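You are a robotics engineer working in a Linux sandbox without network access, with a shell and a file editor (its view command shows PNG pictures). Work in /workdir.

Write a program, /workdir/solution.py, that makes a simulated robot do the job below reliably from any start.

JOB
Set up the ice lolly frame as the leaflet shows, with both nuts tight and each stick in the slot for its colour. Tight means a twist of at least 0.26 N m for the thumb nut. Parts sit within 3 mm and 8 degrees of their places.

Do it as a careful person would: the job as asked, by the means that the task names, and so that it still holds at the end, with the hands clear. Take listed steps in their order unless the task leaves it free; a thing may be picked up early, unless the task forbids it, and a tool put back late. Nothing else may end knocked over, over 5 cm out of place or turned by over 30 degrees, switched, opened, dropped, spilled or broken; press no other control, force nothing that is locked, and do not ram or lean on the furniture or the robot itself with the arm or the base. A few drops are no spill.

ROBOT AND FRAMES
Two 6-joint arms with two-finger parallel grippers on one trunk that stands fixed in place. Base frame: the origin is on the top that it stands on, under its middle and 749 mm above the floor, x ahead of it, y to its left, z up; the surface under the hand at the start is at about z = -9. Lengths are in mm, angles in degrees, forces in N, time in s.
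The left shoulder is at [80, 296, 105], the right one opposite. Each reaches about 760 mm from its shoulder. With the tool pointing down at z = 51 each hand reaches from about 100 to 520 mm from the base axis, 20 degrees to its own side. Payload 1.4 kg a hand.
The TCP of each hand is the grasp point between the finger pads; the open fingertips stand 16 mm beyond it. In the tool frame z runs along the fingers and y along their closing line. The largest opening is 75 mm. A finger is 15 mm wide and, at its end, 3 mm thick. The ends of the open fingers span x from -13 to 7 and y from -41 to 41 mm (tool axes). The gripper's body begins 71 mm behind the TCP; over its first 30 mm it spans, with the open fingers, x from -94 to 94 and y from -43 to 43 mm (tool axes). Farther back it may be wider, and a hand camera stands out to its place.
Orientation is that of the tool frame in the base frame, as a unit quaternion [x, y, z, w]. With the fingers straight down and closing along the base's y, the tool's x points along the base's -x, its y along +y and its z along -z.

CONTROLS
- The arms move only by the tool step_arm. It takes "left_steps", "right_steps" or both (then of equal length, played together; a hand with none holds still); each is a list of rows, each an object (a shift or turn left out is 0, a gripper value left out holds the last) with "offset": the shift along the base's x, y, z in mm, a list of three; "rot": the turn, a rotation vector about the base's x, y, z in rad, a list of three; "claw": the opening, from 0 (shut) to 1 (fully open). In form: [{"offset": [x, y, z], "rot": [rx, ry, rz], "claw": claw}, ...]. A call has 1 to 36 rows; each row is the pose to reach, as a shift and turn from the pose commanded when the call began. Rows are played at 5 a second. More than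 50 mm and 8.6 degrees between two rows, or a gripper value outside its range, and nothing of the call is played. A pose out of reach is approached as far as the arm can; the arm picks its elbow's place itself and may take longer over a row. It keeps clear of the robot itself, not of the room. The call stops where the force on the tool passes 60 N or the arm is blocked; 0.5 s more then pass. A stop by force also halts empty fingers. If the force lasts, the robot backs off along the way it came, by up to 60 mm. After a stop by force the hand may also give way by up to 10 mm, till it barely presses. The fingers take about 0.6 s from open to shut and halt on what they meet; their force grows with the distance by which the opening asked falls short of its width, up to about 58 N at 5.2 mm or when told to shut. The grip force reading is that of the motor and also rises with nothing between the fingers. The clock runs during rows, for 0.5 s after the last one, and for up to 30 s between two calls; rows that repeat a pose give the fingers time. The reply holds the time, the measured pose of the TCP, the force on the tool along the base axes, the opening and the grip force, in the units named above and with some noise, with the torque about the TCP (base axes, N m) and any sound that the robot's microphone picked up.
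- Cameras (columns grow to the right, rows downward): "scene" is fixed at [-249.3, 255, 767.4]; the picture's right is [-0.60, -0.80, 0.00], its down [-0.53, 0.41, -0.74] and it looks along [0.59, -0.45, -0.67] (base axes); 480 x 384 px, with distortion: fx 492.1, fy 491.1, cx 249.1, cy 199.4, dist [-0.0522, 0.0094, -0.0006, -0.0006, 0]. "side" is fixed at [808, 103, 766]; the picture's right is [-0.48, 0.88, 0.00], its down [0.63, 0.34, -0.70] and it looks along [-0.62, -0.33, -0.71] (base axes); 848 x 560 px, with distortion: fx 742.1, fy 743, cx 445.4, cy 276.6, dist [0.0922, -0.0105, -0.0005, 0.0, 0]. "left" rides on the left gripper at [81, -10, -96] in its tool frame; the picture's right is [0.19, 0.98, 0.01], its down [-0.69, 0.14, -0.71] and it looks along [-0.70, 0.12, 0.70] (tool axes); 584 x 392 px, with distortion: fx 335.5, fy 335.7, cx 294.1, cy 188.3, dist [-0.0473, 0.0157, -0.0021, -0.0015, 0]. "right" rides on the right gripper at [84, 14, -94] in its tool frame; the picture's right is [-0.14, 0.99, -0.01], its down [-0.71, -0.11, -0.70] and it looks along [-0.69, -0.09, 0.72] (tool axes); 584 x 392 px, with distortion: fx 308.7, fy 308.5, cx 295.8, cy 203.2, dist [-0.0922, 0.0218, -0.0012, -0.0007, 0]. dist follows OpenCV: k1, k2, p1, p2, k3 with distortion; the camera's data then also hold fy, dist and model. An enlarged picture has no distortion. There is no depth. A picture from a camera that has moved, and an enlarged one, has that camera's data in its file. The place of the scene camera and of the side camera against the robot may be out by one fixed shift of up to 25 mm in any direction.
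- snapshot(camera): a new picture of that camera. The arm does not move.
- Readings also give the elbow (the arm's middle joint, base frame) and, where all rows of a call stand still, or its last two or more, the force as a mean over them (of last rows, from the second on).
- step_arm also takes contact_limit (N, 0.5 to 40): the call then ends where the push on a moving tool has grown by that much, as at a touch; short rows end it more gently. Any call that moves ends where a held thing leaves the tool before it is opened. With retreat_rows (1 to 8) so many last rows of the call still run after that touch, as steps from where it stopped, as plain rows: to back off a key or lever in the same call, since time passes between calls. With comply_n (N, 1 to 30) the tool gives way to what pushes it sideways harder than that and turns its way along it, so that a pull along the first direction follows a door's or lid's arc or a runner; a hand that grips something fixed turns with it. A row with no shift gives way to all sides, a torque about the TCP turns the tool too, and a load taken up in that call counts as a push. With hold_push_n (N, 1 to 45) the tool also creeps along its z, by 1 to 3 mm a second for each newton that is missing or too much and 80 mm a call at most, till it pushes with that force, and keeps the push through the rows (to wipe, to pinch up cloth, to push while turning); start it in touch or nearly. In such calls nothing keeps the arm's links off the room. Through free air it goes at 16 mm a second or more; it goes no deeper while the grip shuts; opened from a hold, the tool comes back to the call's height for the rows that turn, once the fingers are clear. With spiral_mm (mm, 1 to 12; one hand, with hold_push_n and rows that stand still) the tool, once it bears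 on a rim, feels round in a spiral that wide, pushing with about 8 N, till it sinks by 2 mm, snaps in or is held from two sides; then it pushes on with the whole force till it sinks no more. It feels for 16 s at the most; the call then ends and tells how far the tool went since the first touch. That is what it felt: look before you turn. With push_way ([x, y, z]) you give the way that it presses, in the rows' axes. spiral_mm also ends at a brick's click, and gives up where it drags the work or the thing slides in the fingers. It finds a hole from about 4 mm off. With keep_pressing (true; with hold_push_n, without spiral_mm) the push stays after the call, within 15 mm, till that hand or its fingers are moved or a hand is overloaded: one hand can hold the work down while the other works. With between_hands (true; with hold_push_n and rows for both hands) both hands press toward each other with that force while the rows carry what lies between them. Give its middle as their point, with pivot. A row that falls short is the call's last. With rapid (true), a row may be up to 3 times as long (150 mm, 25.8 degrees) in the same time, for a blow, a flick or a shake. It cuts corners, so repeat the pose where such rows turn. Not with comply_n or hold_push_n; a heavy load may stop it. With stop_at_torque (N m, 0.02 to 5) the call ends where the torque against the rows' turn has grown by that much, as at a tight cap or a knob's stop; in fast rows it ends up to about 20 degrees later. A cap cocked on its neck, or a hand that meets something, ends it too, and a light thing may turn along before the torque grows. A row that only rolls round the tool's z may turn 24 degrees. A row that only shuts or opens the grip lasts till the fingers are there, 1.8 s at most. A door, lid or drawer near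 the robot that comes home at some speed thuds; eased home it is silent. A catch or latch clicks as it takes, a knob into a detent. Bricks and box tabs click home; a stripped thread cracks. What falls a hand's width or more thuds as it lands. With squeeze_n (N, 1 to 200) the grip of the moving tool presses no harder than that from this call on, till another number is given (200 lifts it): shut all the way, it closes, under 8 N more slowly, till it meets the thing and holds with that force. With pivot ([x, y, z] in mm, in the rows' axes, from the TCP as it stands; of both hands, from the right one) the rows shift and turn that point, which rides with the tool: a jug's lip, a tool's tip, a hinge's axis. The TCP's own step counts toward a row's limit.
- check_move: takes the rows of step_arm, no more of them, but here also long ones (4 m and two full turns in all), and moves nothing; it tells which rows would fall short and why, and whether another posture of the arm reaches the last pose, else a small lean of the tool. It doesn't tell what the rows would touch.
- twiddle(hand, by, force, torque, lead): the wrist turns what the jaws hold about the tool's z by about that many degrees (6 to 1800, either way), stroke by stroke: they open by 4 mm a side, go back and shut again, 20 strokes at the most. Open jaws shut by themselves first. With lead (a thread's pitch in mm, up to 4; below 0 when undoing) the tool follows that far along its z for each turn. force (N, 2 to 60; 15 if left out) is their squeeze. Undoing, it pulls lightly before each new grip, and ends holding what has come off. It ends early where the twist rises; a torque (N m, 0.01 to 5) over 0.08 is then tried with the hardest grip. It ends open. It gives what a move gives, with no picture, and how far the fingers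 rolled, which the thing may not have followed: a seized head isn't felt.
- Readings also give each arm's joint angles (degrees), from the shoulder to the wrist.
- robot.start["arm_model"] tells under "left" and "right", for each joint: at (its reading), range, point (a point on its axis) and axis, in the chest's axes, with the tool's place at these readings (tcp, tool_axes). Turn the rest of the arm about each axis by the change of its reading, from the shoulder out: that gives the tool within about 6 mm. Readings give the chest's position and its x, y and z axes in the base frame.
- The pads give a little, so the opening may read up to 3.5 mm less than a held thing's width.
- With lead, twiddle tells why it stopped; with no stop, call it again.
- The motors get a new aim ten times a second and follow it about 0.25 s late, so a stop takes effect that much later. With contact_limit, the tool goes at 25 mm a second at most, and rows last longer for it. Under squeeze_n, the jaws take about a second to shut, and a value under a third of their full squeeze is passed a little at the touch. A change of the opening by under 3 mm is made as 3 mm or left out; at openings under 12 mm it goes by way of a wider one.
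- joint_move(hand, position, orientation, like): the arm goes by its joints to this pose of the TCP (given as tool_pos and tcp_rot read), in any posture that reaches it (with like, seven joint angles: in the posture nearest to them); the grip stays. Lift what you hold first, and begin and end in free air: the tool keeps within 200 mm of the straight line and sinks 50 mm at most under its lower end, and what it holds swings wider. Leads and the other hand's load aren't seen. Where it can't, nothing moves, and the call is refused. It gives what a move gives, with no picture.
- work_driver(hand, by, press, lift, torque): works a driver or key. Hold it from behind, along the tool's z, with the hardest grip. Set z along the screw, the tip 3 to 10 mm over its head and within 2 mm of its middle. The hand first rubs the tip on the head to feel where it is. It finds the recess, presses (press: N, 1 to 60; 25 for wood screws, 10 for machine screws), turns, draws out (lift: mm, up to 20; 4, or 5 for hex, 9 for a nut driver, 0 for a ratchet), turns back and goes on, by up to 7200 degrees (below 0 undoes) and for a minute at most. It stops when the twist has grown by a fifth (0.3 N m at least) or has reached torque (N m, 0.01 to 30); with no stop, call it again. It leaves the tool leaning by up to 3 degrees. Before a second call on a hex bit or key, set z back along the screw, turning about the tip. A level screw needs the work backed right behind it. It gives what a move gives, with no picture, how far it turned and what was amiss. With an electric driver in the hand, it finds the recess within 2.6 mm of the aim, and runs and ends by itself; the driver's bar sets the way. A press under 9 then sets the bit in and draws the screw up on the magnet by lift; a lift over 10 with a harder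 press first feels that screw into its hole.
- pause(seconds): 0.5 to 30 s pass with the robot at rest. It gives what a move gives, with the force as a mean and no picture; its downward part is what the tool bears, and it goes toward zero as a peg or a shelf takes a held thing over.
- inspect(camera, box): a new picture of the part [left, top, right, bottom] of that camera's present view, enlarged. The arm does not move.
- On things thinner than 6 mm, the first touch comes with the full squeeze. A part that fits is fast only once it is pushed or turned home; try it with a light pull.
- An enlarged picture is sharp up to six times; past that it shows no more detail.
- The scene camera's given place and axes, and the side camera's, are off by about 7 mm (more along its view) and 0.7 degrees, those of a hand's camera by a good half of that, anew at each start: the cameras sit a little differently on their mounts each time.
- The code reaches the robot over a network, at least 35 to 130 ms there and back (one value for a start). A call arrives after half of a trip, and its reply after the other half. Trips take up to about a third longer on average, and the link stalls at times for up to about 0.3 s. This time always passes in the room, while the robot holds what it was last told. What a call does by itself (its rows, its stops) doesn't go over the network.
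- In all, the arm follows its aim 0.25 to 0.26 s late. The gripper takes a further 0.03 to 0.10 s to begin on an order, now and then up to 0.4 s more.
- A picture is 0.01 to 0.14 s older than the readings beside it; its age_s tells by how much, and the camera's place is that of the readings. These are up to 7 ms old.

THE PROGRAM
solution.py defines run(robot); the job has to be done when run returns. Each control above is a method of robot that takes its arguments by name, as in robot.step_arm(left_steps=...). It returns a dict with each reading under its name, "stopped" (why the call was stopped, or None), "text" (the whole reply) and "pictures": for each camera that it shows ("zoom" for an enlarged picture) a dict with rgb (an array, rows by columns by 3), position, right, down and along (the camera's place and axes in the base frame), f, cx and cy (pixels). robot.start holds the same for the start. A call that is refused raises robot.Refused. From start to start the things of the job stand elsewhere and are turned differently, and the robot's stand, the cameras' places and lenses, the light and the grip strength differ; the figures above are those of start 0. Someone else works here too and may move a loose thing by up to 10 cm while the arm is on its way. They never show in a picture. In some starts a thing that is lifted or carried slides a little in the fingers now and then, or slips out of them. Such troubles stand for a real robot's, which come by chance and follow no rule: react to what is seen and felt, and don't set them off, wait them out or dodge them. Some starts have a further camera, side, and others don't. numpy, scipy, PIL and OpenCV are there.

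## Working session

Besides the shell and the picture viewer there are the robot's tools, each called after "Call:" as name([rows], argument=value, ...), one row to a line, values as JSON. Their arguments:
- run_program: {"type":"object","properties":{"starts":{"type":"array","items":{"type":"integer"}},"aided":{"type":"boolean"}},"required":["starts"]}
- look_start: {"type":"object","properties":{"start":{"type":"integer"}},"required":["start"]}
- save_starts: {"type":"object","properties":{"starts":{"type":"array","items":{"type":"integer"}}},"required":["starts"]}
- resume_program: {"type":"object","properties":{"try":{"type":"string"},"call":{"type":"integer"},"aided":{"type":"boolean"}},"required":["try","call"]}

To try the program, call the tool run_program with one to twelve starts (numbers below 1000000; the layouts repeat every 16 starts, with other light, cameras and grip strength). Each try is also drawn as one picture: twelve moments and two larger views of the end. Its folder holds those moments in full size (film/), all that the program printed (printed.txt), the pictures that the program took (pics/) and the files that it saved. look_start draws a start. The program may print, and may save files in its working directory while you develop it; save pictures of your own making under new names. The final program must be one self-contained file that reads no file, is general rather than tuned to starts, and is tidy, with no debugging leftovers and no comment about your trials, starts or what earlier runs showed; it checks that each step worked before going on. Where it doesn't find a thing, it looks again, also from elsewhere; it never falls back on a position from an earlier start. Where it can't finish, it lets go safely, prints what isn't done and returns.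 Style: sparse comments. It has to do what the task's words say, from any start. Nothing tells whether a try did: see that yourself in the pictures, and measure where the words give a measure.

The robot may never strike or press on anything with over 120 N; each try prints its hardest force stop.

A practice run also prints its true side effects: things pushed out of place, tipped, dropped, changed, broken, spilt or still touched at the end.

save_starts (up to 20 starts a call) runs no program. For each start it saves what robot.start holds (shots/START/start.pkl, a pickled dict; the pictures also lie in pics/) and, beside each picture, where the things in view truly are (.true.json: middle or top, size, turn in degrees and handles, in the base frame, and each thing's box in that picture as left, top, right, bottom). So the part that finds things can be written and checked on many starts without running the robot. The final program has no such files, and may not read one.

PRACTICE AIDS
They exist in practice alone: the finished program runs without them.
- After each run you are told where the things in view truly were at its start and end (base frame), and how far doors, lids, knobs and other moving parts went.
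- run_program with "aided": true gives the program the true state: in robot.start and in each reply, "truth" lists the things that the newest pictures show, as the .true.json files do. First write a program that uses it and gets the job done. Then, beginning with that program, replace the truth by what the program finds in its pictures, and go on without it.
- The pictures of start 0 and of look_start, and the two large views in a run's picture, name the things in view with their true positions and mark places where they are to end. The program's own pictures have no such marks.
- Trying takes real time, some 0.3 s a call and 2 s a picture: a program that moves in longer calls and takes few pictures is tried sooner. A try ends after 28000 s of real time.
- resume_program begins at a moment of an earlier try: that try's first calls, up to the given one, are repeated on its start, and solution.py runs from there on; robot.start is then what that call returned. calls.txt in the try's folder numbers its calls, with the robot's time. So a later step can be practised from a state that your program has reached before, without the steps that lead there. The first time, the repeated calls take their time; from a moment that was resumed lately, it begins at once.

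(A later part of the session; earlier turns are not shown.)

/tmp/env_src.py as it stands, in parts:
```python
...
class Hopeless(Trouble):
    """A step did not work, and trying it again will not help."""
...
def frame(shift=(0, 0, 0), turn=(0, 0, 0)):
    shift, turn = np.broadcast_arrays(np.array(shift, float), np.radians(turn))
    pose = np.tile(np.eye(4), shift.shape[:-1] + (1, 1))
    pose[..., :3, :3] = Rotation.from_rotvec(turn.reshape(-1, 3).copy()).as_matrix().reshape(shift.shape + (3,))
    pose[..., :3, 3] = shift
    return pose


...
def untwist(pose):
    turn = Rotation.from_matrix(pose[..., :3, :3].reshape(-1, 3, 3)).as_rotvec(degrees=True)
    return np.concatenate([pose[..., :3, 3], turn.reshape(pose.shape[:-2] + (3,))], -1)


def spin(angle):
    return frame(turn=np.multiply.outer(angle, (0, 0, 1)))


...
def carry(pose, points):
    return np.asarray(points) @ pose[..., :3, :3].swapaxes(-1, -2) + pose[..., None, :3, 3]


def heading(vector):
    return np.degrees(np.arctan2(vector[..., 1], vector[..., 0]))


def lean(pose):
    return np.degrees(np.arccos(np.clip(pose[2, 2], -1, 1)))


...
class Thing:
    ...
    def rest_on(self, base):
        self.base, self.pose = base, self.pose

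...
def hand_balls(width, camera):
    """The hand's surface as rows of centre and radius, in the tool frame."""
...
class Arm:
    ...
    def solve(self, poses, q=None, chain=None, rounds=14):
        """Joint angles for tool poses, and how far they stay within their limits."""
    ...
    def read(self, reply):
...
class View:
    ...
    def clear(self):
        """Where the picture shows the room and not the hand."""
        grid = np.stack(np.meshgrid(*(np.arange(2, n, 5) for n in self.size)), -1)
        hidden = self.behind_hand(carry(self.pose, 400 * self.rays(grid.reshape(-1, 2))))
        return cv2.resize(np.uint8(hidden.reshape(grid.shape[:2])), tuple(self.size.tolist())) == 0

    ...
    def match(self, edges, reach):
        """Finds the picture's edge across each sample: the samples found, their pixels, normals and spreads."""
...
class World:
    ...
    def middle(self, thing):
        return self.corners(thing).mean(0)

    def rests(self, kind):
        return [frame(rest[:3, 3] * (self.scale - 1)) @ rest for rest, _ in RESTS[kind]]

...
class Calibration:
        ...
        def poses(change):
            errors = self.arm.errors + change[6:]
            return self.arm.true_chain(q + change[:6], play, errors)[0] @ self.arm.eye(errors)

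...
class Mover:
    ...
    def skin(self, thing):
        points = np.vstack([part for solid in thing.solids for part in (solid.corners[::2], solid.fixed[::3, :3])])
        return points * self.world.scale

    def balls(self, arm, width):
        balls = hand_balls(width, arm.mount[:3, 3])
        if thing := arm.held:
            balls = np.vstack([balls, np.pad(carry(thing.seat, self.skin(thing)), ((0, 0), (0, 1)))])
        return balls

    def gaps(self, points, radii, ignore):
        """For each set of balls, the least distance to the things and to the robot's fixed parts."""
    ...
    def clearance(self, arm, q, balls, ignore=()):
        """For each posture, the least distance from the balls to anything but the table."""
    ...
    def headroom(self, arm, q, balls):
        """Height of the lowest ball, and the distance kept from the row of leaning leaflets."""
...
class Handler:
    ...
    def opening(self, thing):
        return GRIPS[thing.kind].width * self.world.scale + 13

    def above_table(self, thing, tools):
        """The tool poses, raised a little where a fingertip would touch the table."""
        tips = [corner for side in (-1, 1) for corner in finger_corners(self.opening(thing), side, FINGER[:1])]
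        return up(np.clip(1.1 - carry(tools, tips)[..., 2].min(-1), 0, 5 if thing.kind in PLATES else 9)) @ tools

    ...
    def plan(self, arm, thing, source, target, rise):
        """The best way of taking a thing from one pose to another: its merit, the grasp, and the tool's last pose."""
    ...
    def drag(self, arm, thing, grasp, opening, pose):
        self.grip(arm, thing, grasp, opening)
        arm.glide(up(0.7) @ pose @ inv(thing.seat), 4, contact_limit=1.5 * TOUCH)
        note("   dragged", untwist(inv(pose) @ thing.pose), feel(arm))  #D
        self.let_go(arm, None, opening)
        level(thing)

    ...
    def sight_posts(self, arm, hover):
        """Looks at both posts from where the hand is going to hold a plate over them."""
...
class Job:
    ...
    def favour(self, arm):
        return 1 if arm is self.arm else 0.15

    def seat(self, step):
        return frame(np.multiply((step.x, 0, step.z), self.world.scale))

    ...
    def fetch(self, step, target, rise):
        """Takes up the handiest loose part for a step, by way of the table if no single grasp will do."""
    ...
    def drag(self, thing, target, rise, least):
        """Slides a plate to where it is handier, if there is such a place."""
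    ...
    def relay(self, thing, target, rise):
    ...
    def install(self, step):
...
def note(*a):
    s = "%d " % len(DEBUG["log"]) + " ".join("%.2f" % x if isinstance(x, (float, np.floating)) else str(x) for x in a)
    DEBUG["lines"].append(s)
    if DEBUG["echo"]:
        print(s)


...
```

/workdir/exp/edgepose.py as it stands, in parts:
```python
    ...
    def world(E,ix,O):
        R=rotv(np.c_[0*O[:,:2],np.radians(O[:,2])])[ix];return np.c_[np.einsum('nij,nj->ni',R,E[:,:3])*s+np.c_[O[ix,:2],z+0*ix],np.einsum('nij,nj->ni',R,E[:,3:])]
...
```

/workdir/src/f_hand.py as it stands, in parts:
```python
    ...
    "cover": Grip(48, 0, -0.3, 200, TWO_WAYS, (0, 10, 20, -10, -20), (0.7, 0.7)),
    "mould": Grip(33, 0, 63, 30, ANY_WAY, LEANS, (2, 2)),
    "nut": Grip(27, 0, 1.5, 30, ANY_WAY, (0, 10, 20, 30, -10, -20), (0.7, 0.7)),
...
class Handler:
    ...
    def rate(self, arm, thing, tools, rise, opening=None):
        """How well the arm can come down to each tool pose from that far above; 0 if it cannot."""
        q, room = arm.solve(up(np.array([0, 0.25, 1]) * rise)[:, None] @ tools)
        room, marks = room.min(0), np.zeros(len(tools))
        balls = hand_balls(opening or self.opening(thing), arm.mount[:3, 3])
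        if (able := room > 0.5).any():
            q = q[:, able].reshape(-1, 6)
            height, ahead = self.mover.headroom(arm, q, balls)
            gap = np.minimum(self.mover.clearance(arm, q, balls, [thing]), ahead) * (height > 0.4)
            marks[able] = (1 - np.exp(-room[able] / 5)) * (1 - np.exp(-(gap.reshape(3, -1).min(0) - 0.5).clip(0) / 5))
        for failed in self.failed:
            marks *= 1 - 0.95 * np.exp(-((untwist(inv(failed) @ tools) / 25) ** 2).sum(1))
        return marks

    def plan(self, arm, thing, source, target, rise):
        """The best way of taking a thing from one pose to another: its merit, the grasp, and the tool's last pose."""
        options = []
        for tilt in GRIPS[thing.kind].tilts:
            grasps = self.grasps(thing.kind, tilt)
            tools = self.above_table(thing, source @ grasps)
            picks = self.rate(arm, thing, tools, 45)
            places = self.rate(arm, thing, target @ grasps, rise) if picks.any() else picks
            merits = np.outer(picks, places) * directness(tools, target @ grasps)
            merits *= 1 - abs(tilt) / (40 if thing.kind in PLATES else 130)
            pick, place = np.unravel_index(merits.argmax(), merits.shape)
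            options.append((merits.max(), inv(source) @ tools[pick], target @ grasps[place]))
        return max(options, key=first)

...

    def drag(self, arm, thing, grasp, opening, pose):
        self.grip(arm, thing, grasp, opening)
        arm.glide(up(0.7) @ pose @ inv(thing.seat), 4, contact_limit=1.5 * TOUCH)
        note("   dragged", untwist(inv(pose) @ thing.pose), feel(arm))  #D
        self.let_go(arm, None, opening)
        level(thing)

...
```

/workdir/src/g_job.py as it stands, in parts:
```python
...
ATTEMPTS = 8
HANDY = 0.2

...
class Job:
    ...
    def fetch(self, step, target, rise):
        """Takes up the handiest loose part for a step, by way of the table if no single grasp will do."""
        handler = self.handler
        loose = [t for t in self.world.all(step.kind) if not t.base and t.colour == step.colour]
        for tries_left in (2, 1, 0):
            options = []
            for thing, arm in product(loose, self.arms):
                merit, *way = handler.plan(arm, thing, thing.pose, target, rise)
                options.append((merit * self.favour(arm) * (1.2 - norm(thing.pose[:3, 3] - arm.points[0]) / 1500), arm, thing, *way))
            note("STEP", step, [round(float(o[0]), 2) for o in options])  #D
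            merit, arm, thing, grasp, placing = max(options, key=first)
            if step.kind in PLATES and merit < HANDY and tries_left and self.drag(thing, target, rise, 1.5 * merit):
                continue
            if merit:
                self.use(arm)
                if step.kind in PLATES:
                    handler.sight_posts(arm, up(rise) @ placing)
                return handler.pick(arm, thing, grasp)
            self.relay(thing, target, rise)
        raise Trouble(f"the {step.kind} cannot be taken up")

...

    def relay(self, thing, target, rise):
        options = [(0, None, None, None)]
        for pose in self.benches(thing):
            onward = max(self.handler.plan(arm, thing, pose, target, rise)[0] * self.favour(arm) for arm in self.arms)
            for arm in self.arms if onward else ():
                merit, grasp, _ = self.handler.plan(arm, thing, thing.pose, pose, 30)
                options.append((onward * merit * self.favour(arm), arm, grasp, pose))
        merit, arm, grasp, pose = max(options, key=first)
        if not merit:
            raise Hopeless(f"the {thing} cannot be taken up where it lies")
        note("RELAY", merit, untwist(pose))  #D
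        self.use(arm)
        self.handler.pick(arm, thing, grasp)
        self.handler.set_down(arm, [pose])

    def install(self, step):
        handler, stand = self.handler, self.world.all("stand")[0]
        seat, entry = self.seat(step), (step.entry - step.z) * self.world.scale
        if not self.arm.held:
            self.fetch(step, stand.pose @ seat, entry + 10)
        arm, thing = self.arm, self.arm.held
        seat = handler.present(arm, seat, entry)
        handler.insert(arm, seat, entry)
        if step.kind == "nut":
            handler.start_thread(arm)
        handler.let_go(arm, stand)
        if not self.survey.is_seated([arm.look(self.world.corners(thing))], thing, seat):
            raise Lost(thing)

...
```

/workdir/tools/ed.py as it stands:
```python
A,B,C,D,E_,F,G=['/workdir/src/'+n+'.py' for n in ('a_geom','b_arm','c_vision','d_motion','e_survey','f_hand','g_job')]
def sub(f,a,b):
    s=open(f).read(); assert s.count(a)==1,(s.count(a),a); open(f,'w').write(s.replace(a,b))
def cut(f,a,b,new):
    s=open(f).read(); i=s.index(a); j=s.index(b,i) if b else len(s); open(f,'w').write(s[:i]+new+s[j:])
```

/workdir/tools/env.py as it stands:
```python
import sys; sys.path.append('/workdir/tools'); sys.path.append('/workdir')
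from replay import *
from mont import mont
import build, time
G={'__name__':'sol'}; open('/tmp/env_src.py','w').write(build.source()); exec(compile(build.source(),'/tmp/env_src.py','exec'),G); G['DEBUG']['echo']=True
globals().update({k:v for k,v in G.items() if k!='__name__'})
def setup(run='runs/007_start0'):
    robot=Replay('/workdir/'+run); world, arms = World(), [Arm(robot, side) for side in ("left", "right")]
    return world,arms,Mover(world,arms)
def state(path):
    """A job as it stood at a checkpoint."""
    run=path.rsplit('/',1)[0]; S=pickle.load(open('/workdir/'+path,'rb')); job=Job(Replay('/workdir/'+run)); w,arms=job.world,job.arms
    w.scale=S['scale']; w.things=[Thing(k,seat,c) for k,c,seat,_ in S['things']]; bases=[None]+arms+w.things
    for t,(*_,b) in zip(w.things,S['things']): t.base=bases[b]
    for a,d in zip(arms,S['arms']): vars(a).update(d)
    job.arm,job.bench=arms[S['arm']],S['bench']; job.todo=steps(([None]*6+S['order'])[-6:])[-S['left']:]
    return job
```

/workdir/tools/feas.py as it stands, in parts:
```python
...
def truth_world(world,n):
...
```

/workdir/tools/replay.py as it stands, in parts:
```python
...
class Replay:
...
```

View /tmp/a.png

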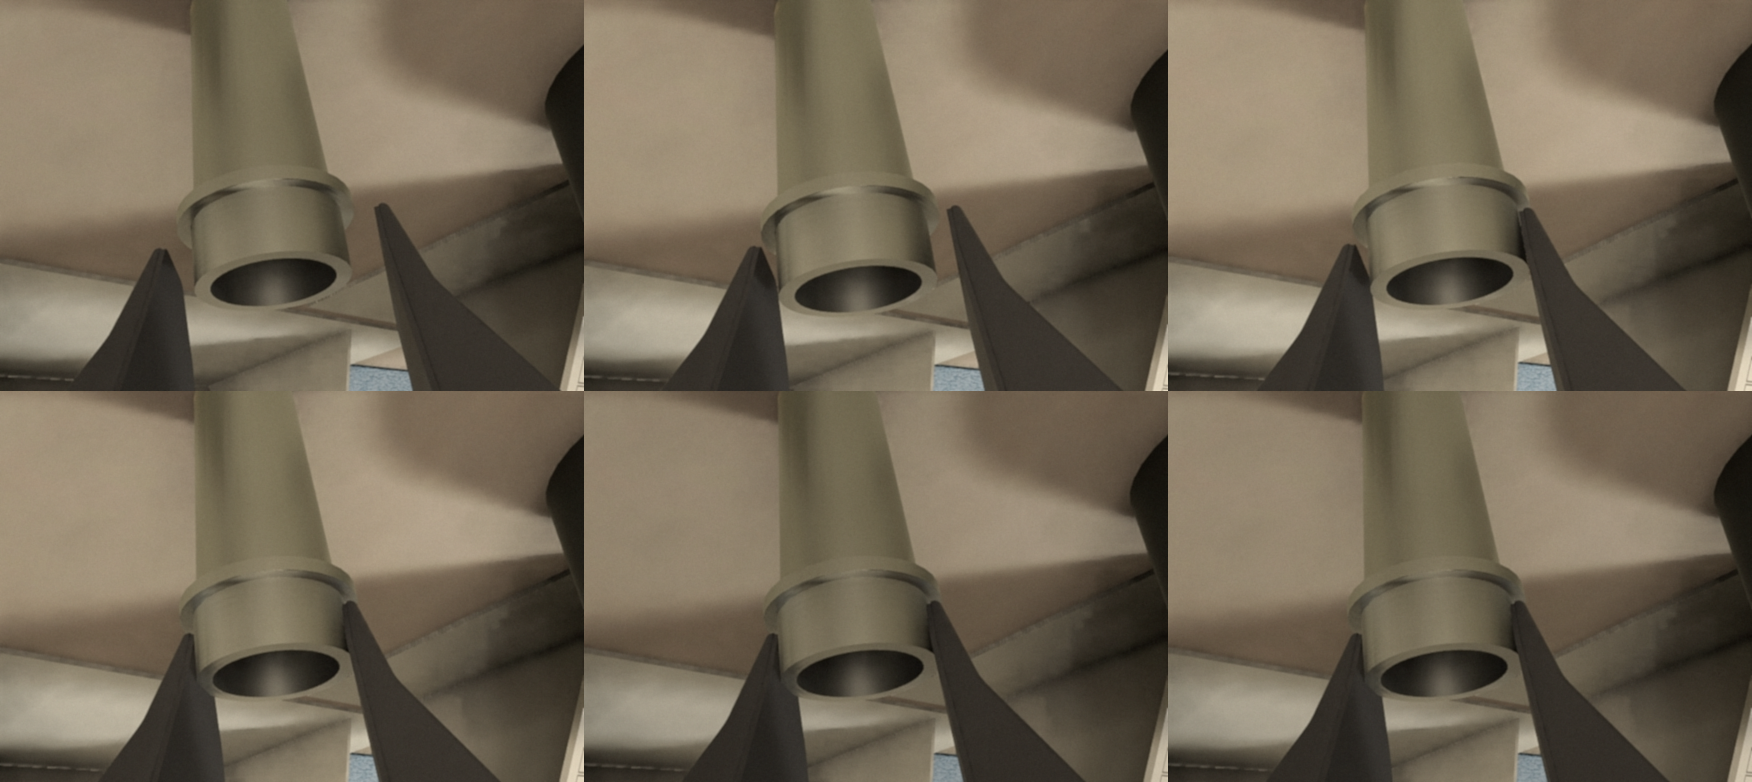

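```bash
cd /workdir && cat > tools/grips.py <<'EOF'
import glob,re,sys,numpy as np
from collections import defaultdict
np.set_printoptions(precision=1,suppress=True,linewidth=200)
kind=sys.argv[1]; R=defaultdict(list)
for b in sys.argv[2:]:
  for f in sorted(glob.glob(f'/workdir/runs/{b}_*/notes.txt')):
    L=open(f).read().split('\n'); sc=[float(l.split()[2]) for l in L if re.match(r'\d+ scale',l)]
    if not sc: continue
    cur=None
    for l in L:
        m=re.match(r'(\d+) pick (?:\w+ )?'+kind+r' .* tilt (\S+)',l)
        if m: cur=dict(run=f.split('/')[-2],call=int(m[1]),tilt=round(float(m[2])),w=None,h=None); R[cur['tilt']].append(cur); continue
        if re.match(r'\d+ pick',l): cur=None
        if cur and ' shut ' in l and cur['w'] is None: cur['w']=float(l.split()[2])/sc[0]
        if cur and ' hold ' in l and cur['h'] is None: cur['h']=np.array(re.findall(r'\[([^\]]*)\]',l)[1].split(),float)
        if cur and 'left the tool' in l: print('LEFT',cur, l.split()[0])
for t in sorted(R):
    h=np.array([c['h'] for c in R[t] if c['h'] is not None]); w=np.array([c['w'] for c in R[t] if c['w'] is not None])
    if len(h): print(t,len(R[t]),'w',np.percentile(w,[0,10,50,90,100]),'mean',h.mean(0),'sd',h.std(0))
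    for c in R[t]:
        if c['h'] is not None and (abs(c['h'][:3]).max()>2.5 or abs(c['h'][3:]).max()>4): print('    ',c)
EOF
python3 tools/grips.py mould 016 017 018 019 021 022 023 027
```

```text
LEFT {'run': '023_start15', 'call': 98, 'tilt': 20, 'w': 32.17659713777944, 'h': None} 107
LEFT {'run': '027_start106', 'call': 98, 'tilt': 20, 'w': 31.31645080224241, 'h': None} 107
10 17 w [30.8 30.9 31.6 31.9 32.1] mean [0.1 0.2 0.1 0.  0.  0. ] sd [0.4 0.2 0.4 0.6 0.1 0. ]
20 139 w [30.6 30.9 31.8 32.2 32.4] mean [0.2 0.1 0.2 0.1 0.1 0. ] sd [0.4 0.3 0.4 0.3 0.1 0. ]
30 4 w [ 0.   9.4 31.5 31.9 32. ] mean [0.3 0.3 0.5 0.  0.1 0. ] sd [0.7 0.2 0.8 0.3 0.1 0. ]
```

```bash
cd /workdir && cat > solution.py <<'EOF'
import numpy as np
from scipy.spatial.transform import Rotation
def run(robot):
    Y = Rotation.from_quat(robot.start["right_tcp_rot"]).as_matrix()[:, 1]
    z = 0
    for i, h in enumerate([2, 2, 2, 2, 1, 1, 1, 1, 0, 0, 0, 0, -1, -1, -1, -1, -2, -2, -2, -2, -3, -3, -3, -3]):
        lat = 0 if i == 0 else 2 * (-1) ** i
        robot.step_arm(right_steps=[{"offset": (Y * lat + [0, 0, h - z]).tolist()}] * 2); z = h
        r = robot.step_arm(right_steps=[{"claw": 0}] * 3, squeeze_n=30)
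        print(h, r["right_gripper_width"], r["right_grasp_force"], r["right_tool_pos"][2], end=" | ")
        if r["right_gripper_width"] < 20:
            break
        r = robot.step_arm(right_steps=[{"claw": 47.1/75}] * 3, squeeze_n=200)
    robot.inspect(camera="right", box=[150, 60, 450, 260])
EOF
```

```text
(no output)
```

Call:
resume_program(try="027_start106", call=220)

```text
start 106: the program ran to its end; ended at 488 s after 73 calls; force stops 0; side effects: the hand isn't clear of lolly mould3; picture: runs/030_start106/film.png
truly, at the start (base frame, mm): mould stand middle [331.0, -194.0, 57.0], turned -87.0 degrees; mould rack middle [229.0, -206.0, 3.0], turned -81.0 degrees; slotted cover middle [428.0, -185.0, 3.0], turned -85.0 degrees; lolly mould middle [217.0, 3.0, 37.0], turned -85.0 degrees; green stick middle [308.0, -417.0, 56.0], turned -89.0 degrees; lolly mould middle [130.0, 39.0, 37.0], turned -87.0 degrees; yellow stick middle [378.0, -416.0, 56.0], turned -89.0 degrees; lolly mould middle [285.0, 22.0, 37.0], turned -83.0 degrees; red stick middle [237.0, -419.0, 56.0], turned -89.0 degrees; lolly mould middle [401.0, 129.0, 37.0], turned -105.0 degrees; red stick middle [272.0, -418.0, 56.0], turned -89.0 degrees; lolly mould middle [412.0, 25.0, 37.0], turned -90.0 degrees; yellow stick middle [413.0, -415.0, 56.0], turned -89.0 degrees; lolly mould middle [246.0, 121.0, 37.0], turned -83.0 degrees; green stick middle [343.0, -416.0, 56.0], turned -89.0 degrees; thumb nut middle [239.0, -509.0, 6.0], turned -82.0 degrees
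truly, at the end (base frame, mm): mould stand middle [331.0, -194.0, 57.0], turned -87.0 degrees; mould rack middle [330.0, -195.0, 69.0], turned -87.0 degrees; slotted cover middle [428.0, -185.0, 3.0], turned -85.0 degrees; lolly mould middle [335.0, -304.0, 52.0], turned -84.0 degrees; green stick middle [308.0, -417.0, 56.0], turned -89.0 degrees; yellow stick middle [378.0, -416.0, 56.0], turned -89.0 degrees; lolly mould middle [333.0, -261.0, 52.0], turned -72.0 degrees; red stick middle [237.0, -419.0, 56.0], turned -89.0 degrees; lolly mould middle [407.0, 137.0, 37.0], turned -109.0 degrees; red stick middle [272.0, -418.0, 56.0], turned -89.0 degrees; lolly mould middle [329.0, -174.0, 52.0], turned -93.0 degrees; yellow stick middle [413.0, -415.0, 56.0], turned -89.0 degrees; lolly mould middle [331.0, -217.0, 52.0], turned -89.0 degrees; green stick middle [343.0, -416.0, 56.0], turned -89.0 degrees; thumb nut middle [239.0, -509.0, 6.0], turned -82.0 degrees; thumb nut middle [295.0, -500.0, 6.0], turned -91.0 degrees
2 33.1 24.9 87.7 | 2 33.1 29.3 87.2 | 2 33.1 26.7 89.1 | 2 33.1 26.8 88.6 | 1 33.1 26.4 87.3 | 1 33.1 26.1 87.7 | 1 33.1 27.0 88.0 | 1 33.1 27.2 87.3 | 0 33.3 27.8 86.2 | 0 33.1 26.3 87.3 | 0 33.3 28.0 86.2 | 0 33.3 27.4 86.0 | -1 33.3 26.9 85.4 | -1 33.3 27.9 85.0 | -1 33.3 25.5 85.2 | -1 33.3 26.8 85.0 | -2 33.3 27.3 84.5 | -2 33.3 27.1 84.9 | -2 33.1 28.8 83.8 | -2 32.8 26.2 85.6 | -3 32.8 26.7 84.1 | -3 33.1 25.8 84.0 | -3 32.2 25.5 84.2 | -3 32.2 28.1 84.2 |
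```

```bash
cd /workdir && cat tools/mc.py tools/feas.py exp/drops.py tools/ed.py | head -150; ls runs | grep -E "^0(2[0-3]|1[6-9])" | tr '\n' ' '
```

```text
import sys; sys.path.append('/workdir/tools')
from feas import *
def moved(world,mover,t,rng,margin=6):
    p0=t.pose
    pts=np.vstack([np.vstack([s.corners,s.fixed[:,:3]]) for s in t.solids])
    bodies=[(world.placing(o),o.solids) for o in world.things if o is not t]+[(np.eye(4),TRUNK)]+[(frame((*a.points[0,:2],0)),ARM_FOOT) for a in mover.arms]
    for _ in range(300):
        t.pose=frame(spin(rng.uniform(0,360))[:3,0]*rng.uniform(40,100))@p0
        P=carry(world.placing(t),pts); P[:,2]=P[:,2].clip(1)
        if min(s.distance(carry(inv(p),P)).min() for p,S in bodies for s in S)>margin: return True
    t.pose=p0; return False
if __name__=='__main__':
  job=Job(Replay('/workdir/runs/009_start2')); world,arms,mover,h=job.world,job.arms,job.mover,job.handler; rng=np.random.default_rng(0)
  for a in arms: a.q=a.aim=PARKED.copy(); a.calibrated=True
  if 'tilt' in sys.argv:
    for k in PLATES: GRIPS[k]=GRIPS[k]._replace(tilts=(0,10,-10,20,-20))
  res={}
  for n in range(16):
    stand=truth_world(world,n); s=world.scale; job.arm=arm=arms[int(stand.pose[1,3]<0)]
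    for kind,x,z,e in (('rack',0,RACK_Z,POST_TOP),('cover',0,COVER_Z,POST_TOP)):
        t=world.all(kind)[0]; p0=t.pose
        for i in range(12):
            t.pose=p0
            if not moved(world,mover,t,rng): continue
            target,rise=stand.pose@frame((x*s,0,z*s)),(e-z)*s+10
            m=h.plan(arm,t,t.pose,target,rise)[0]; d=0
            if m<.1 and hasattr(h,'plan_drag'): d=h.plan_drag(arm,t,target,rise)[0]
            res.setdefault(kind,[]).append((m,d))
            if max(m,d)<.02: print(n,kind,untwist(t.pose)[[0,1,5]],untwist(inv(stand.pose)@t.pose)[[0,1,5]],'%.2f'%h.plan(arms[arm is arms[0]],t,t.pose,target,rise)[0])
        t.pose=stand.pose@up(z*s)
        for m,x in zip(world.all("mould"),PLACES): m.pose=stand.pose@frame((x*s,0,14*s))
  for k,v in res.items(): v=np.array(v); print(k,len(v),'none',(v[:,0]==0).mean(),'<.1',(v[:,0]<.1).mean(),'after drag',(v.max(1)<.02).mean())
import sys; sys.path.append('/workdir/tools')
from env import *
import json,glob
def truth_world(world,n):
    T={}
    for f in glob.glob(f'/workdir/shots/{n}/pics/*.true.json')+glob.glob(f'/workdir/shots/{n+16}/pics/*.true.json'):
        for t in json.load(open(f))['things']:
            if not any(k[0].split()[-1]==t['name'].split()[-1] and np.hypot(k[1]-t['centre'][0],k[2]-t['centre'][1])<10 for k in T): T[(t['name'],*t['centre'][:2])]=t
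    T=list(T.values()); st=[t for t in T if 'stand' in t['name']][0]; world.scale=s=st['size'][0]/312; world.things=[]
    for t in T:
        k=t['name'].split()[-1]
        world.things.append(Thing(k,frame((*t['centre'][:2],6*s*(k=='stick')),(0,0,t['yaw'])),t['name'].split()[0] if k=='stick' else None))
    stand=world.all('stand')[0]; S=world.all('stick')
    world.things+=[Thing('leaflet',stand.pose@frame((0,150,0))),Thing('holder',frame(np.mean([t.pose[:3,3] for t in S],0)*(1,1,0),(0,0,heading(S[0].pose[:3,0])+90)))]
    return stand
if __name__=='__main__':
  world,arms,mover=setup('runs/009_start2'); h=Handler(world,mover)
  for a in arms: a.q=a.aim=PARKED.copy(); a.errors[3]=float(sys.argv[1])
  for n in range(16):
    stand=truth_world(world,n); s=world.scale; line=f'{n:2d} s{s:.2f} '
    for kind,xs,z,e in (('rack',[0],RACK_Z,POST_TOP),('cover',[0],COVER_Z,POST_TOP),('mould',PLACES[[0,-1]],MOULD_Z,RACK_Z+10),('nut',[-POST_X,POST_X],NUT_Z,POST_TOP),('stick',PLACES[[0,-1]],STICK_Z,COVER_TOP)):
        line+=' '+kind[0]+':'
        for x in xs:
            for t in world.all(kind):
                m=[h.plan(a,t,t.pose,stand.pose@frame((x*s,0,z*s)),(e-z)*s+10)[0] for a in arms]
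                line+='.' if max(m)==0 else ('B' if min(m)>.1 else 'LR'[int(np.argmax(m))] if max(m)>.1 else 'lr'[int(np.argmax(m))])
            line+=' '
    print(line,flush=True)


# ---- practice only: let parts fall on purpose, to exercise the recovery
CHANCE = dict(rack=0.0, mould=0.5, cover=0.0, nut=0.7, stick=0.5)
DROP = dict(left=None, done=set(), rng=np.random.default_rng(), tighten=0.97)
_arm_run, _pick, _do = Arm.run, Handler.pick, Job.do


def _pick2(self, arm, thing, grasp):
    DROP["left"] = None
    if thing not in DROP["done"] and DROP["rng"].random() < CHANCE[thing.kind] and not DROP.get("busy"):
        DROP["left"] = DROP["rng"].uniform(0.05, 1) * (130 + norm((thing.pose - self.world.all("stand")[0].pose @ frame((DROP["x"], 0, 0)))[:2, 3]))
    DROP["done"].add(thing)
    return _pick(self, arm, thing, grasp)


def _run2(self, path, width=None, **options):
    path = np.atleast_2d(path)
    if self.held and DROP["left"] is not None and not options:
        way = np.cumsum(norm(np.diff(self.chain(np.vstack([self.aim, path]))[0][:, :3, 3], axis=0), axis=1))
        if way[-1] > DROP["left"]:
            k = int((way > DROP["left"]).argmax())
            path = np.vstack([path[:k + 2]] + [path[:k + 2][-1]] * 6)
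            DROP["left"], DROP["busy"], thing = None, True, self.held
            note("DROP", thing, self.true_chain(path[k])[0][:3, 3])
            _arm_run(self, path, np.array([0] * k + [self.width + 8] * (len(path) - k), float))
            self.robot.pause(seconds=2)
            self.release(None)
            r = self.robot.snapshot(camera="scene")
            note("   LIES", [(t["centre"], t["yaw"], t["tilt"], t["foot_top_z"]) for t in r.get("truth", []) if t["name"].endswith(str(thing)) and (t["tilt"] > 2 or thing.kind != "mould")])
            raise Lost(thing)
        DROP["left"] -= way[-1]
    return _arm_run(self, path, width, **options)


def _do2(self, step):
    if step in TURNS and (self.world.scale > DROP["tighten"] or sum(bool(t.base) for t in self.world.all("nut")) < 2):
        return
    DROP["busy"], DROP["x"] = False, getattr(step, "x", 0)
    try:
        _do(self, step)
    except Exception as e:
        note("SKIP", step, traceback.format_exc() if not isinstance(e, Trouble) else e)
        r = self.arm.robot.snapshot(camera="scene")
        if self.arm.held or step in TURNS or step.kind in PLATES:
            raise
        if self.missing in self.world.things and self.missing.kind == step.kind:
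            self.world.things.remove(self.missing)
        self.missing = None


Arm.run, Handler.pick, Job.do = _run2, _pick2, _do2
A,B,C,D,E_,F,G=['/workdir/src/'+n+'.py' for n in ('a_geom','b_arm','c_vision','d_motion','e_survey','f_hand','g_job')]
def sub(f,a,b):
    s=open(f).read(); assert s.count(a)==1,(s.count(a),a); open(f,'w').write(s.replace(a,b))
def cut(f,a,b,new):
    s=open(f).read(); i=s.index(a); j=s.index(b,i) if b else len(s); open(f,'w').write(s[:i]+new+s[j:])
016_start2 017_start2 018_start0 018_start1 018_start11 018_start12 018_start13 018_start15 018_start3 018_start4 018_start5 018_start6 018_start7 018_start8 020_start20 020_start21 020_start22 020_start25 020_start26 020_start27 020_start29 020_start30 021_start21 022_start19 022_start20 022_start21 022_start23 022_start24 022_start26 022_start28 022_start31 023_start15 023_start3 023_start33 023_start34 023_start54 023_start57 023_start61 023_start62 
```

View /workdir/runs/029_start106/film.png

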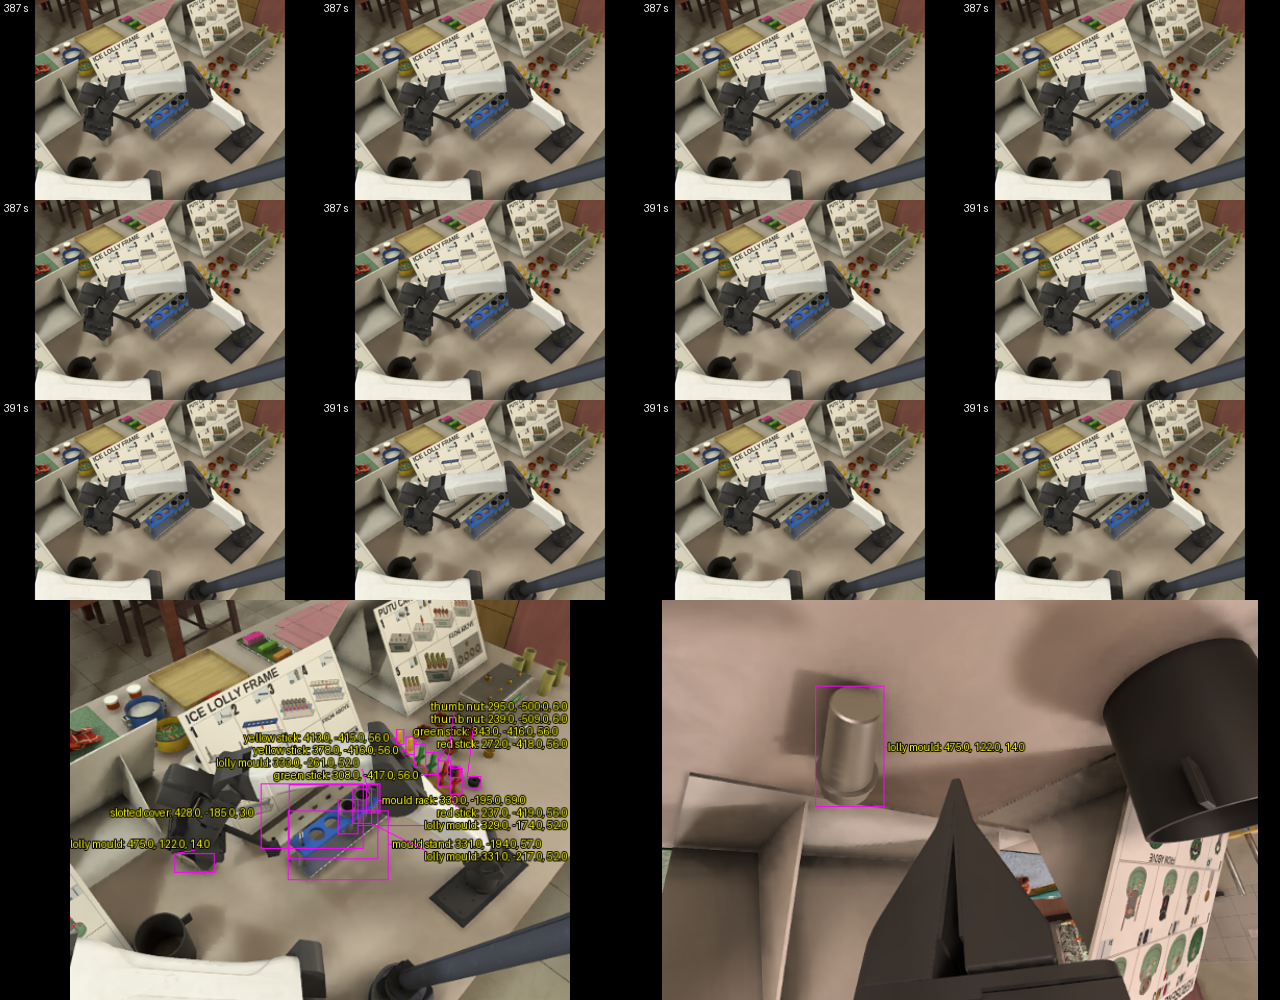

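```bash
cd /workdir && export OMP_NUM_THREADS=1
python3 - <<'EOF'
import sys; sys.path.append('tools')
from ed import *
sub(F,'"mould": Grip(33, 0, 63, 30','"mould": Grip(33, 0, 64, 30')
EOF
cat > tools/mcl.py <<'EOF'
import sys; sys.path.append('/workdir/tools')
from feas import *
class Done(Exception): pass
def fallen(world,mover,t,rng,R):
    p0=t.pose
    for _ in range(300):
        pose=frame(p0[:3,3]*(1,1,0)+spin(rng.uniform(0,360))[:3,0]*rng.uniform(20,R))@spin(rng.uniform(0,360))@world.rests(t.kind)[t.kind=='mould']
        if mover.gaps(carry(pose[None],mover.skin(t)),0,[t])[0]>1: t.pose=pose; return
if __name__=='__main__':
  kind=sys.argv[1]; N=int(sys.argv[2])
  job=Job(Replay('/workdir/runs/009_start2')); world,arms,mover,h=job.world,job.arms,job.mover,job.handler
  for a in arms: a.q=a.aim=PARKED.copy(); a.calibrated=True
  log=[]; G['note']=lambda *a: log.append(a)
  def use(arm): job.arm=arm
  def pick(arm,t,g,*a): log.append(('pick',arm.side[0],round(lean(g@DOWN))*int(np.sign(-g[2,0]+1e-9)),round(carry(g,[(0,0,10)])[0,2]))); h.t=t
  def set_down(arm,poses,*a): h.t.pose=poses[0]
  job.use,h.pick,h.set_down=use,pick,set_down
  res=[]
  for n in map(int,sys.argv[3].split(',')) if len(sys.argv)>3 else range(16):
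    for i in range(N):
        rng=np.random.default_rng(n*100+i)
        stand=truth_world(world,n); s=world.scale; job.arm=main=arms[int(stand.pose[1,3]<0)]
        rack=world.all('rack')[0]; job.bench=rack.pose; rack.pose=stand.pose@up(RACK_Z*s); rack.rest_on(stand)
        M=world.all('mould'); rng.shuffle(M); k=rng.integers(0,6) if kind=='mould' else 6
        for m,x in zip(M[:k],PLACES[::-1]): m.pose=stand.pose@frame((x*s,0,14*s)); m.rest_on(stand)
        if kind=='mould': t=M[k]; step=Step('mould','x',PLACES[::-1][k],MOULD_Z,RACK_Z+10)
        else:
            c=world.all('cover')[0]; c.pose=stand.pose@up(COVER_Z*s); c.rest_on(stand)
            t=rng.choice(world.all('stick')); step=Step('stick','x',rng.choice(PLACES),STICK_Z,COVER_TOP)
        t.colour='x'; fallen(world,mover,t,rng,100); p=t.pose; mid=world.middle(t); log.clear(); t0=time.time()
        try: job.fetch(step,stand.pose@job.seat(step),(step.entry-step.z)*s+10); ok=True
        except Trouble as e: ok=False
        picks=[l[1:] for l in log if l[0]=='pick']; merits=[max(l[2]) if l[0]=='STEP' else round(float(l[1]),3) for l in log if l[0] in('STEP','RELAY')]
        other=any(q[0]!=main.side[0] for q in picks); res.append((ok,ok and other,ok and len(picks)>1))
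        if not ok or other or 'v' in sys.argv: print(n,i,'ok' if ok else 'FAIL',mid[:2].round(),'rel',carry(inv(stand.pose),[mid])[0,:2].round(),'dir',round(heading(p[:3,2])),picks,merits,'%.0fs'%(time.time()-t0),flush=True)
  print(len(res),'ok, other arm, relay',np.mean(res,0))
EOF
cd tools && (timeout 550 python3 mcl.py mould 6 0,1,2,3,4,5,6,7 > /tmp/m1.txt 2>&1 & timeout 550 python3 mcl.py mould 6 8,9,10,11,12,13,14,15 > /tmp/m2.txt 2>&1; wait; cat /tmp/m1.txt /tmp/m2.txt)
```

```text
0 0 FAIL [220.  25.] rel [-245. -125.] dir -51 [] [0.0] 31s
0 2 FAIL [226. -64.] rel [-156. -120.] dir 68 [] [0.0] 31s
2 1 ok [176. -30.] rel [-169. -163.] dir 54 [('l', 52, 77)] [0.03] 1s
2 3 ok [377. 104.] rel [-285.   49.] dir -92 [('l', 84, 75), ('r', -30, 76)] [0.0, 0.01, 0.07] 31s
2 4 ok [325. 145.] rel [-330.    1.] dir 73 [('l', 64, 77)] [0.02] 1s
2 5 ok [237. 173.] rel [-365.  -84.] dir 49 [('l', 52, 77)] [0.03] 1s
3 5 FAIL [571. 332.] rel [-275.  147.] dir -24 [] [0.0] 30s
4 4 ok [296. -29.] rel [-222.  -33.] dir 37 [('l', 64, 73)] [0.03] 1s
4 5 ok [213.   2.] rel [-237. -121.] dir 65 [('l', 40, 72)] [0.02] 1s
5 3 ok [375.  59.] rel [-296.   53.] dir 55 [('l', -64, 74), ('l', 40, 75)] [0.0, 0.017, 0.39] 29s
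5 4 ok [399.  42.] rel [-281.   78.] dir 66 [('l', -64, 75), ('l', 40, 75)] [0.0, 0.021, 0.39] 32s
6 4 ok [416.  14.] rel [-215.  112.] dir 39 [('l', -84, 73), ('l', 52, 76)] [0.0, 0.001, 0.12] 27s
7 5 ok [162. -59.] rel [-159. -186.] dir 50 [('l', 64, 79)] [0.01] 1s
48 ok, other arm, relay [0.94 0.21 0.19]
8 1 ok [176.  44.] rel [-253. -138.] dir -168 [('l', 84, 74), ('l', 52, 76)] [0.0, 0.007, 0.17] 31s
9 3 FAIL [359.  95.] rel [-269.   66.] dir 4 [] [0.0] 28s
9 5 ok [228. 140.] rel [-334.  -56.] dir 58 [('l', 64, 71)] [0.03] 1s
10 2 ok [339.  88.] rel [-282.   23.] dir 145 [('l', -40, 77)] [0.01] 1s
10 3 ok [125. -29.] rel [-176. -197.] dir 123 [('l', -40, 77)] [0.0] 1s
10 5 ok [328.  37.] rel [-230.    9.] dir 122 [('l', -40, 76)] [0.0] 1s
11 4 ok [336. -12.] rel [-200.    0.] dir 38 [('l', 52, 70)] [0.03] 1s
12 1 FAIL [232. -68.] rel [-172.  -82.] dir 118 [] [0.0] 21s
13 0 ok [441.  52.] rel [-241.  146.] dir 178 [('l', -40, 78)] [0.02] 1s
13 2 ok [226.   6.] rel [-192.  -68.] dir 88 [('l', -84, 76), ('r', 64, 78)] [0.0, 0.001, 0.01] 27s
13 5 ok [189. 170.] rel [-355. -107.] dir 97 [('l', 52, 78)] [0.01] 1s
14 0 ok [315.  82.] rel [-303.   -6.] dir 95 [('l', 52, 76)] [0.01] 1s
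14 2 ok [351.  20.] rel [-242.   32.] dir 89 [('l', 64, 77)] [0.0] 1s
48 ok, other arm, relay [0.96 0.23 0.25]
```

```bash
cd /workdir && export OMP_NUM_THREADS=1 && cp -r src /tmp/src_bak && python3 - <<'EOF'
import sys; sys.path.append('tools')
from ed import *
sub(F,'''    def plan(self, arm, thing, source, target, rise):
        """The best way of taking a thing from one pose to another: its merit, the grasp, and the tool's last pose."""
        options = []
        for tilt in GRIPS[thing.kind].tilts:
            grasps = self.grasps(thing.kind, tilt)
            tools = self.above_table(thing, source @ grasps)
''','''    def plan(self, arm, thing, source, target, rise):
        """The best way of taking a thing from one pose to another: its merit, the grasp, and the tool's last pose."""
        options, ways = [], [(tilt, self.grasps(thing.kind, tilt)) for tilt in GRIPS[thing.kind].tilts]
        if thing.kind == "mould" and lean(target) > 45:
            ways += [(tilt, spin(ANY_WAY) @ up(z) @ frame(turn=(0, side + tilt, 0)) @ up(-9))
                     for z, side, tilt in product((12, 32), (-90, 90), (0, -25, 25, -50, 50))]
        for tilt, grasps in ways:
            tools = self.above_table(thing, source @ grasps)
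''')
cut(G,'''            if step.kind in PLATES and merit < HANDY''','''    def drag(self''','''            if tries_left and merit < HANDY and step.kind in PLATES and self.drag(thing, target, rise, 1.5 * merit):
                continue
            if not (tries_left and merit < AWKWARD and any(self.relay(t, target, rise, 2 * merit) for t in loose)):
                break
        if not merit:
            raise Hopeless(f"the {thing} cannot be taken up where it lies")
        self.use(arm)
        if step.kind in PLATES:
            handler.sight_posts(arm, up(rise) @ placing)
        handler.pick(arm, thing, grasp)

''')
cut(G,'''    def relay(self''','''    def install(''','''    def relay(self, thing, target, rise, least):
        """Lays a part down where it is handier, if there is a way."""
        handler, options = self.handler, [(least, None, None, None)]
        benches = [(0.01 + max(handler.plan(arm, thing, pose, target, rise)[0] * self.favour(arm) for arm in self.arms), pose)
                   for pose in self.benches(thing)]
        for (onward, pose), arm in product(sorted(benches, key=first, reverse=True), self.arms):
            if min(onward, self.favour(arm)) > max(options, key=first)[0]:
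                merit, grasp, _ = handler.plan(arm, thing, thing.pose, pose, 45)
                options.append((min(onward, self.favour(arm)) * min(2 * merit, 1), arm, grasp, pose))
        merit, arm, grasp, pose = max(options, key=first)
        if arm:
            note("RELAY", merit, untwist(pose))  #D
            self.use(arm)
            handler.pick(arm, thing, grasp)
            handler.set_down(arm, [pose])
        return bool(arm)

''')
sub(G,'HANDY = 0.2','# Merits of a way to take a part, below which it is worth sliding it or laying it down elsewhere first.\nHANDY, AWKWARD = 0.2, 0.05')
EOF
cd tools && (timeout 570 python3 mcl.py mould 6 0,1,2,3,4,5,6,7 > /tmp/m1.txt 2>&1 & timeout 570 python3 mcl.py mould 6 8,9,10,11,12,13,14,15 > /tmp/m2.txt 2>&1; wait; cat /tmp/m1.txt /tmp/m2.txt)
```

```text
1 3 ok [402.  96.] rel [-264.   80.] dir -108 [('l', 90, 12), ('r', -40, 72)] [0.0, 0.15, 0.05] 32s
8 1 ok [176.  44.] rel [-253. -138.] dir -168 [('l', 84, 74), ('l', 52, 76)] [0.0, 0.089, 0.17] 35s
10 5 ok [328.  37.] rel [-230.    9.] dir 122 [('l', -65, 32), ('l', -40, 77), ('l', 40, 77)] [0.0, 0.15, 0.03, 0.336, 0.39] 55s
12 1 ok [232. -68.] rel [-172.  -82.] dir 118 [('l', -65, 12), ('l', -65, 32), ('l', 64, 79)] [0.0, 0.004, 0.0, 0.021, 0.16] 75s
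```

```bash
cd /workdir && export OMP_NUM_THREADS=1 && python3 - <<'EOF'
import sys; sys.path.append('tools')
from ed import *
cut(F,'''        q, room = arm.solve(up(np.array([0, 0.25, 1])''','''        for failed in self.failed''','''        balls, marks = hand_balls(opening or self.opening(thing), arm.mount[:3, 3]), np.zeros(len(tools))
        able = np.flatnonzero((carry(tools, balls[:, :3])[..., 2] - balls[:, 3]).min(1) > 0.4)
        if len(able):
            q, room = arm.solve(up(np.array([0, 0.25, 1]) * rise)[:, None] @ tools[able])
            marks[able] = 1 - np.exp(-room.min(0) / 5 * (room.min(0) > 0.5))
        if marks.any():
            q = q[:, marks[able] > 0].reshape(-1, 6)
            gap = np.minimum(self.mover.clearance(arm, q, balls, [thing]), self.mover.headroom(arm, q, balls)[1])
            marks[marks > 0] *= 1 - np.exp(-(gap.reshape(3, -1).min(0) - 0.5).clip(0) / 5)
''')
EOF
cd tools && timeout 570 python3 -m cProfile -s cumtime mcl.py mould 3 0 v | head -40 | cut -c1-150
```

```text
0 0 ok [220.  25.] rel [-245. -125.] dir -51 [('r', -65, 12), ('r', -30, 72)] [0.0, 0.42, 0.42] 14s
0 1 ok [190.  92.] rel [-313. -154.] dir -62 [('r', -20, 72)] [0.15] 1s
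0 2 ok [226. -64.] rel [-156. -120.] dir 68 [('r', 90, 12), ('r', 40, 72)] [0.0, 0.396, 0.42] 14s
3 ok, other arm, relay [1.   0.   0.67]
         14495255 function calls (14426056 primitive calls) in 28.714 seconds

   Ordered by: cumulative time

   ncalls  tottime  percall  cumtime  percall filename:lineno(function)
    420/1    0.004    0.000   28.715   28.715 {built-in method builtins.exec}
        1    0.001    0.001   28.715   28.715 mcl.py:1(<module>)
        3    0.000    0.000   28.145    9.382 env_src.py:1758(fetch)
      136    0.072    0.001   28.130    0.207 env_src.py:1324(plan)
     2639    0.150    0.000   27.455    0.010 env_src.py:1309(rate)
54857/4185    0.051    0.000   26.249    0.006 {built-in method builtins.any}
        4    0.000    0.000   26.239    6.560 env_src.py:1771(<genexpr>)
        2    0.001    0.000   26.239   13.120 env_src.py:1792(relay)
1483/1375    0.002    0.000   22.791    0.017 {built-in method builtins.max}
      162    0.003    0.000   22.790    0.141 env_src.py:1795(<genexpr>)
     1842    1.073    0.001   15.810    0.009 env_src.py:331(solve)
    23538    0.346    0.000   11.251    0.000 env_src.py:319(true_chain)
     1079    0.593    0.001    9.571    0.009 env_src.py:880(clearance)
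    47084    2.816    0.000    7.724    0.000 env_src.py:299(chain)
     1086    1.637    0.002    7.369    0.007 env_src.py:867(gaps)
    23538    0.492    0.000    6.649    0.000 env_src.py:310(loads)
   355286    5.480    0.000    5.480    0.000 {method 'reduce' of 'numpy.ufunc' objects}
   147690    0.065    0.000    4.449    0.000 {method 'max' of 'numpy.ndarray' objects}
   147716    0.039    0.000    4.384    0.000 _methods.py:41(_amax)
    87647    1.928    0.000    4.094    0.000 env_src.py:46(frame)
    42003    0.892    0.000    2.251    0.000 numeric.py:1556(cross)
    18469    0.951    0.000    2.242    0.000 env_src.py:58(untwist)
   141252    1.273    0.000    1.273    0.000 env_src.py:307(<genexpr>)
   126061    0.334    0.000    1.191    0.000 numeric.py:1482(moveaxis)
   111314    0.565    0.000    1.076    0.000 _shape_base_impl.py:1211(tile)
       58    0.003    0.000    1.045    0.018 __init__.py:1(<module>)
    45281    0.616    0.000    0.951    0.000 _linalg.py:557(inv)
     2639    0.286    0.000    0.916    0.000 env_src.py:256(hand_balls)
    87647    0.190    0.000    0.871    0.000 _stride_tricks_impl.py:481(broadcast_arrays)
    65160    0.346    0.000    0.827    0.000 env_src.py:121(distance)
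    78925    0.720    0.000    0.790    0.000 env_src.py:71(carry)
```

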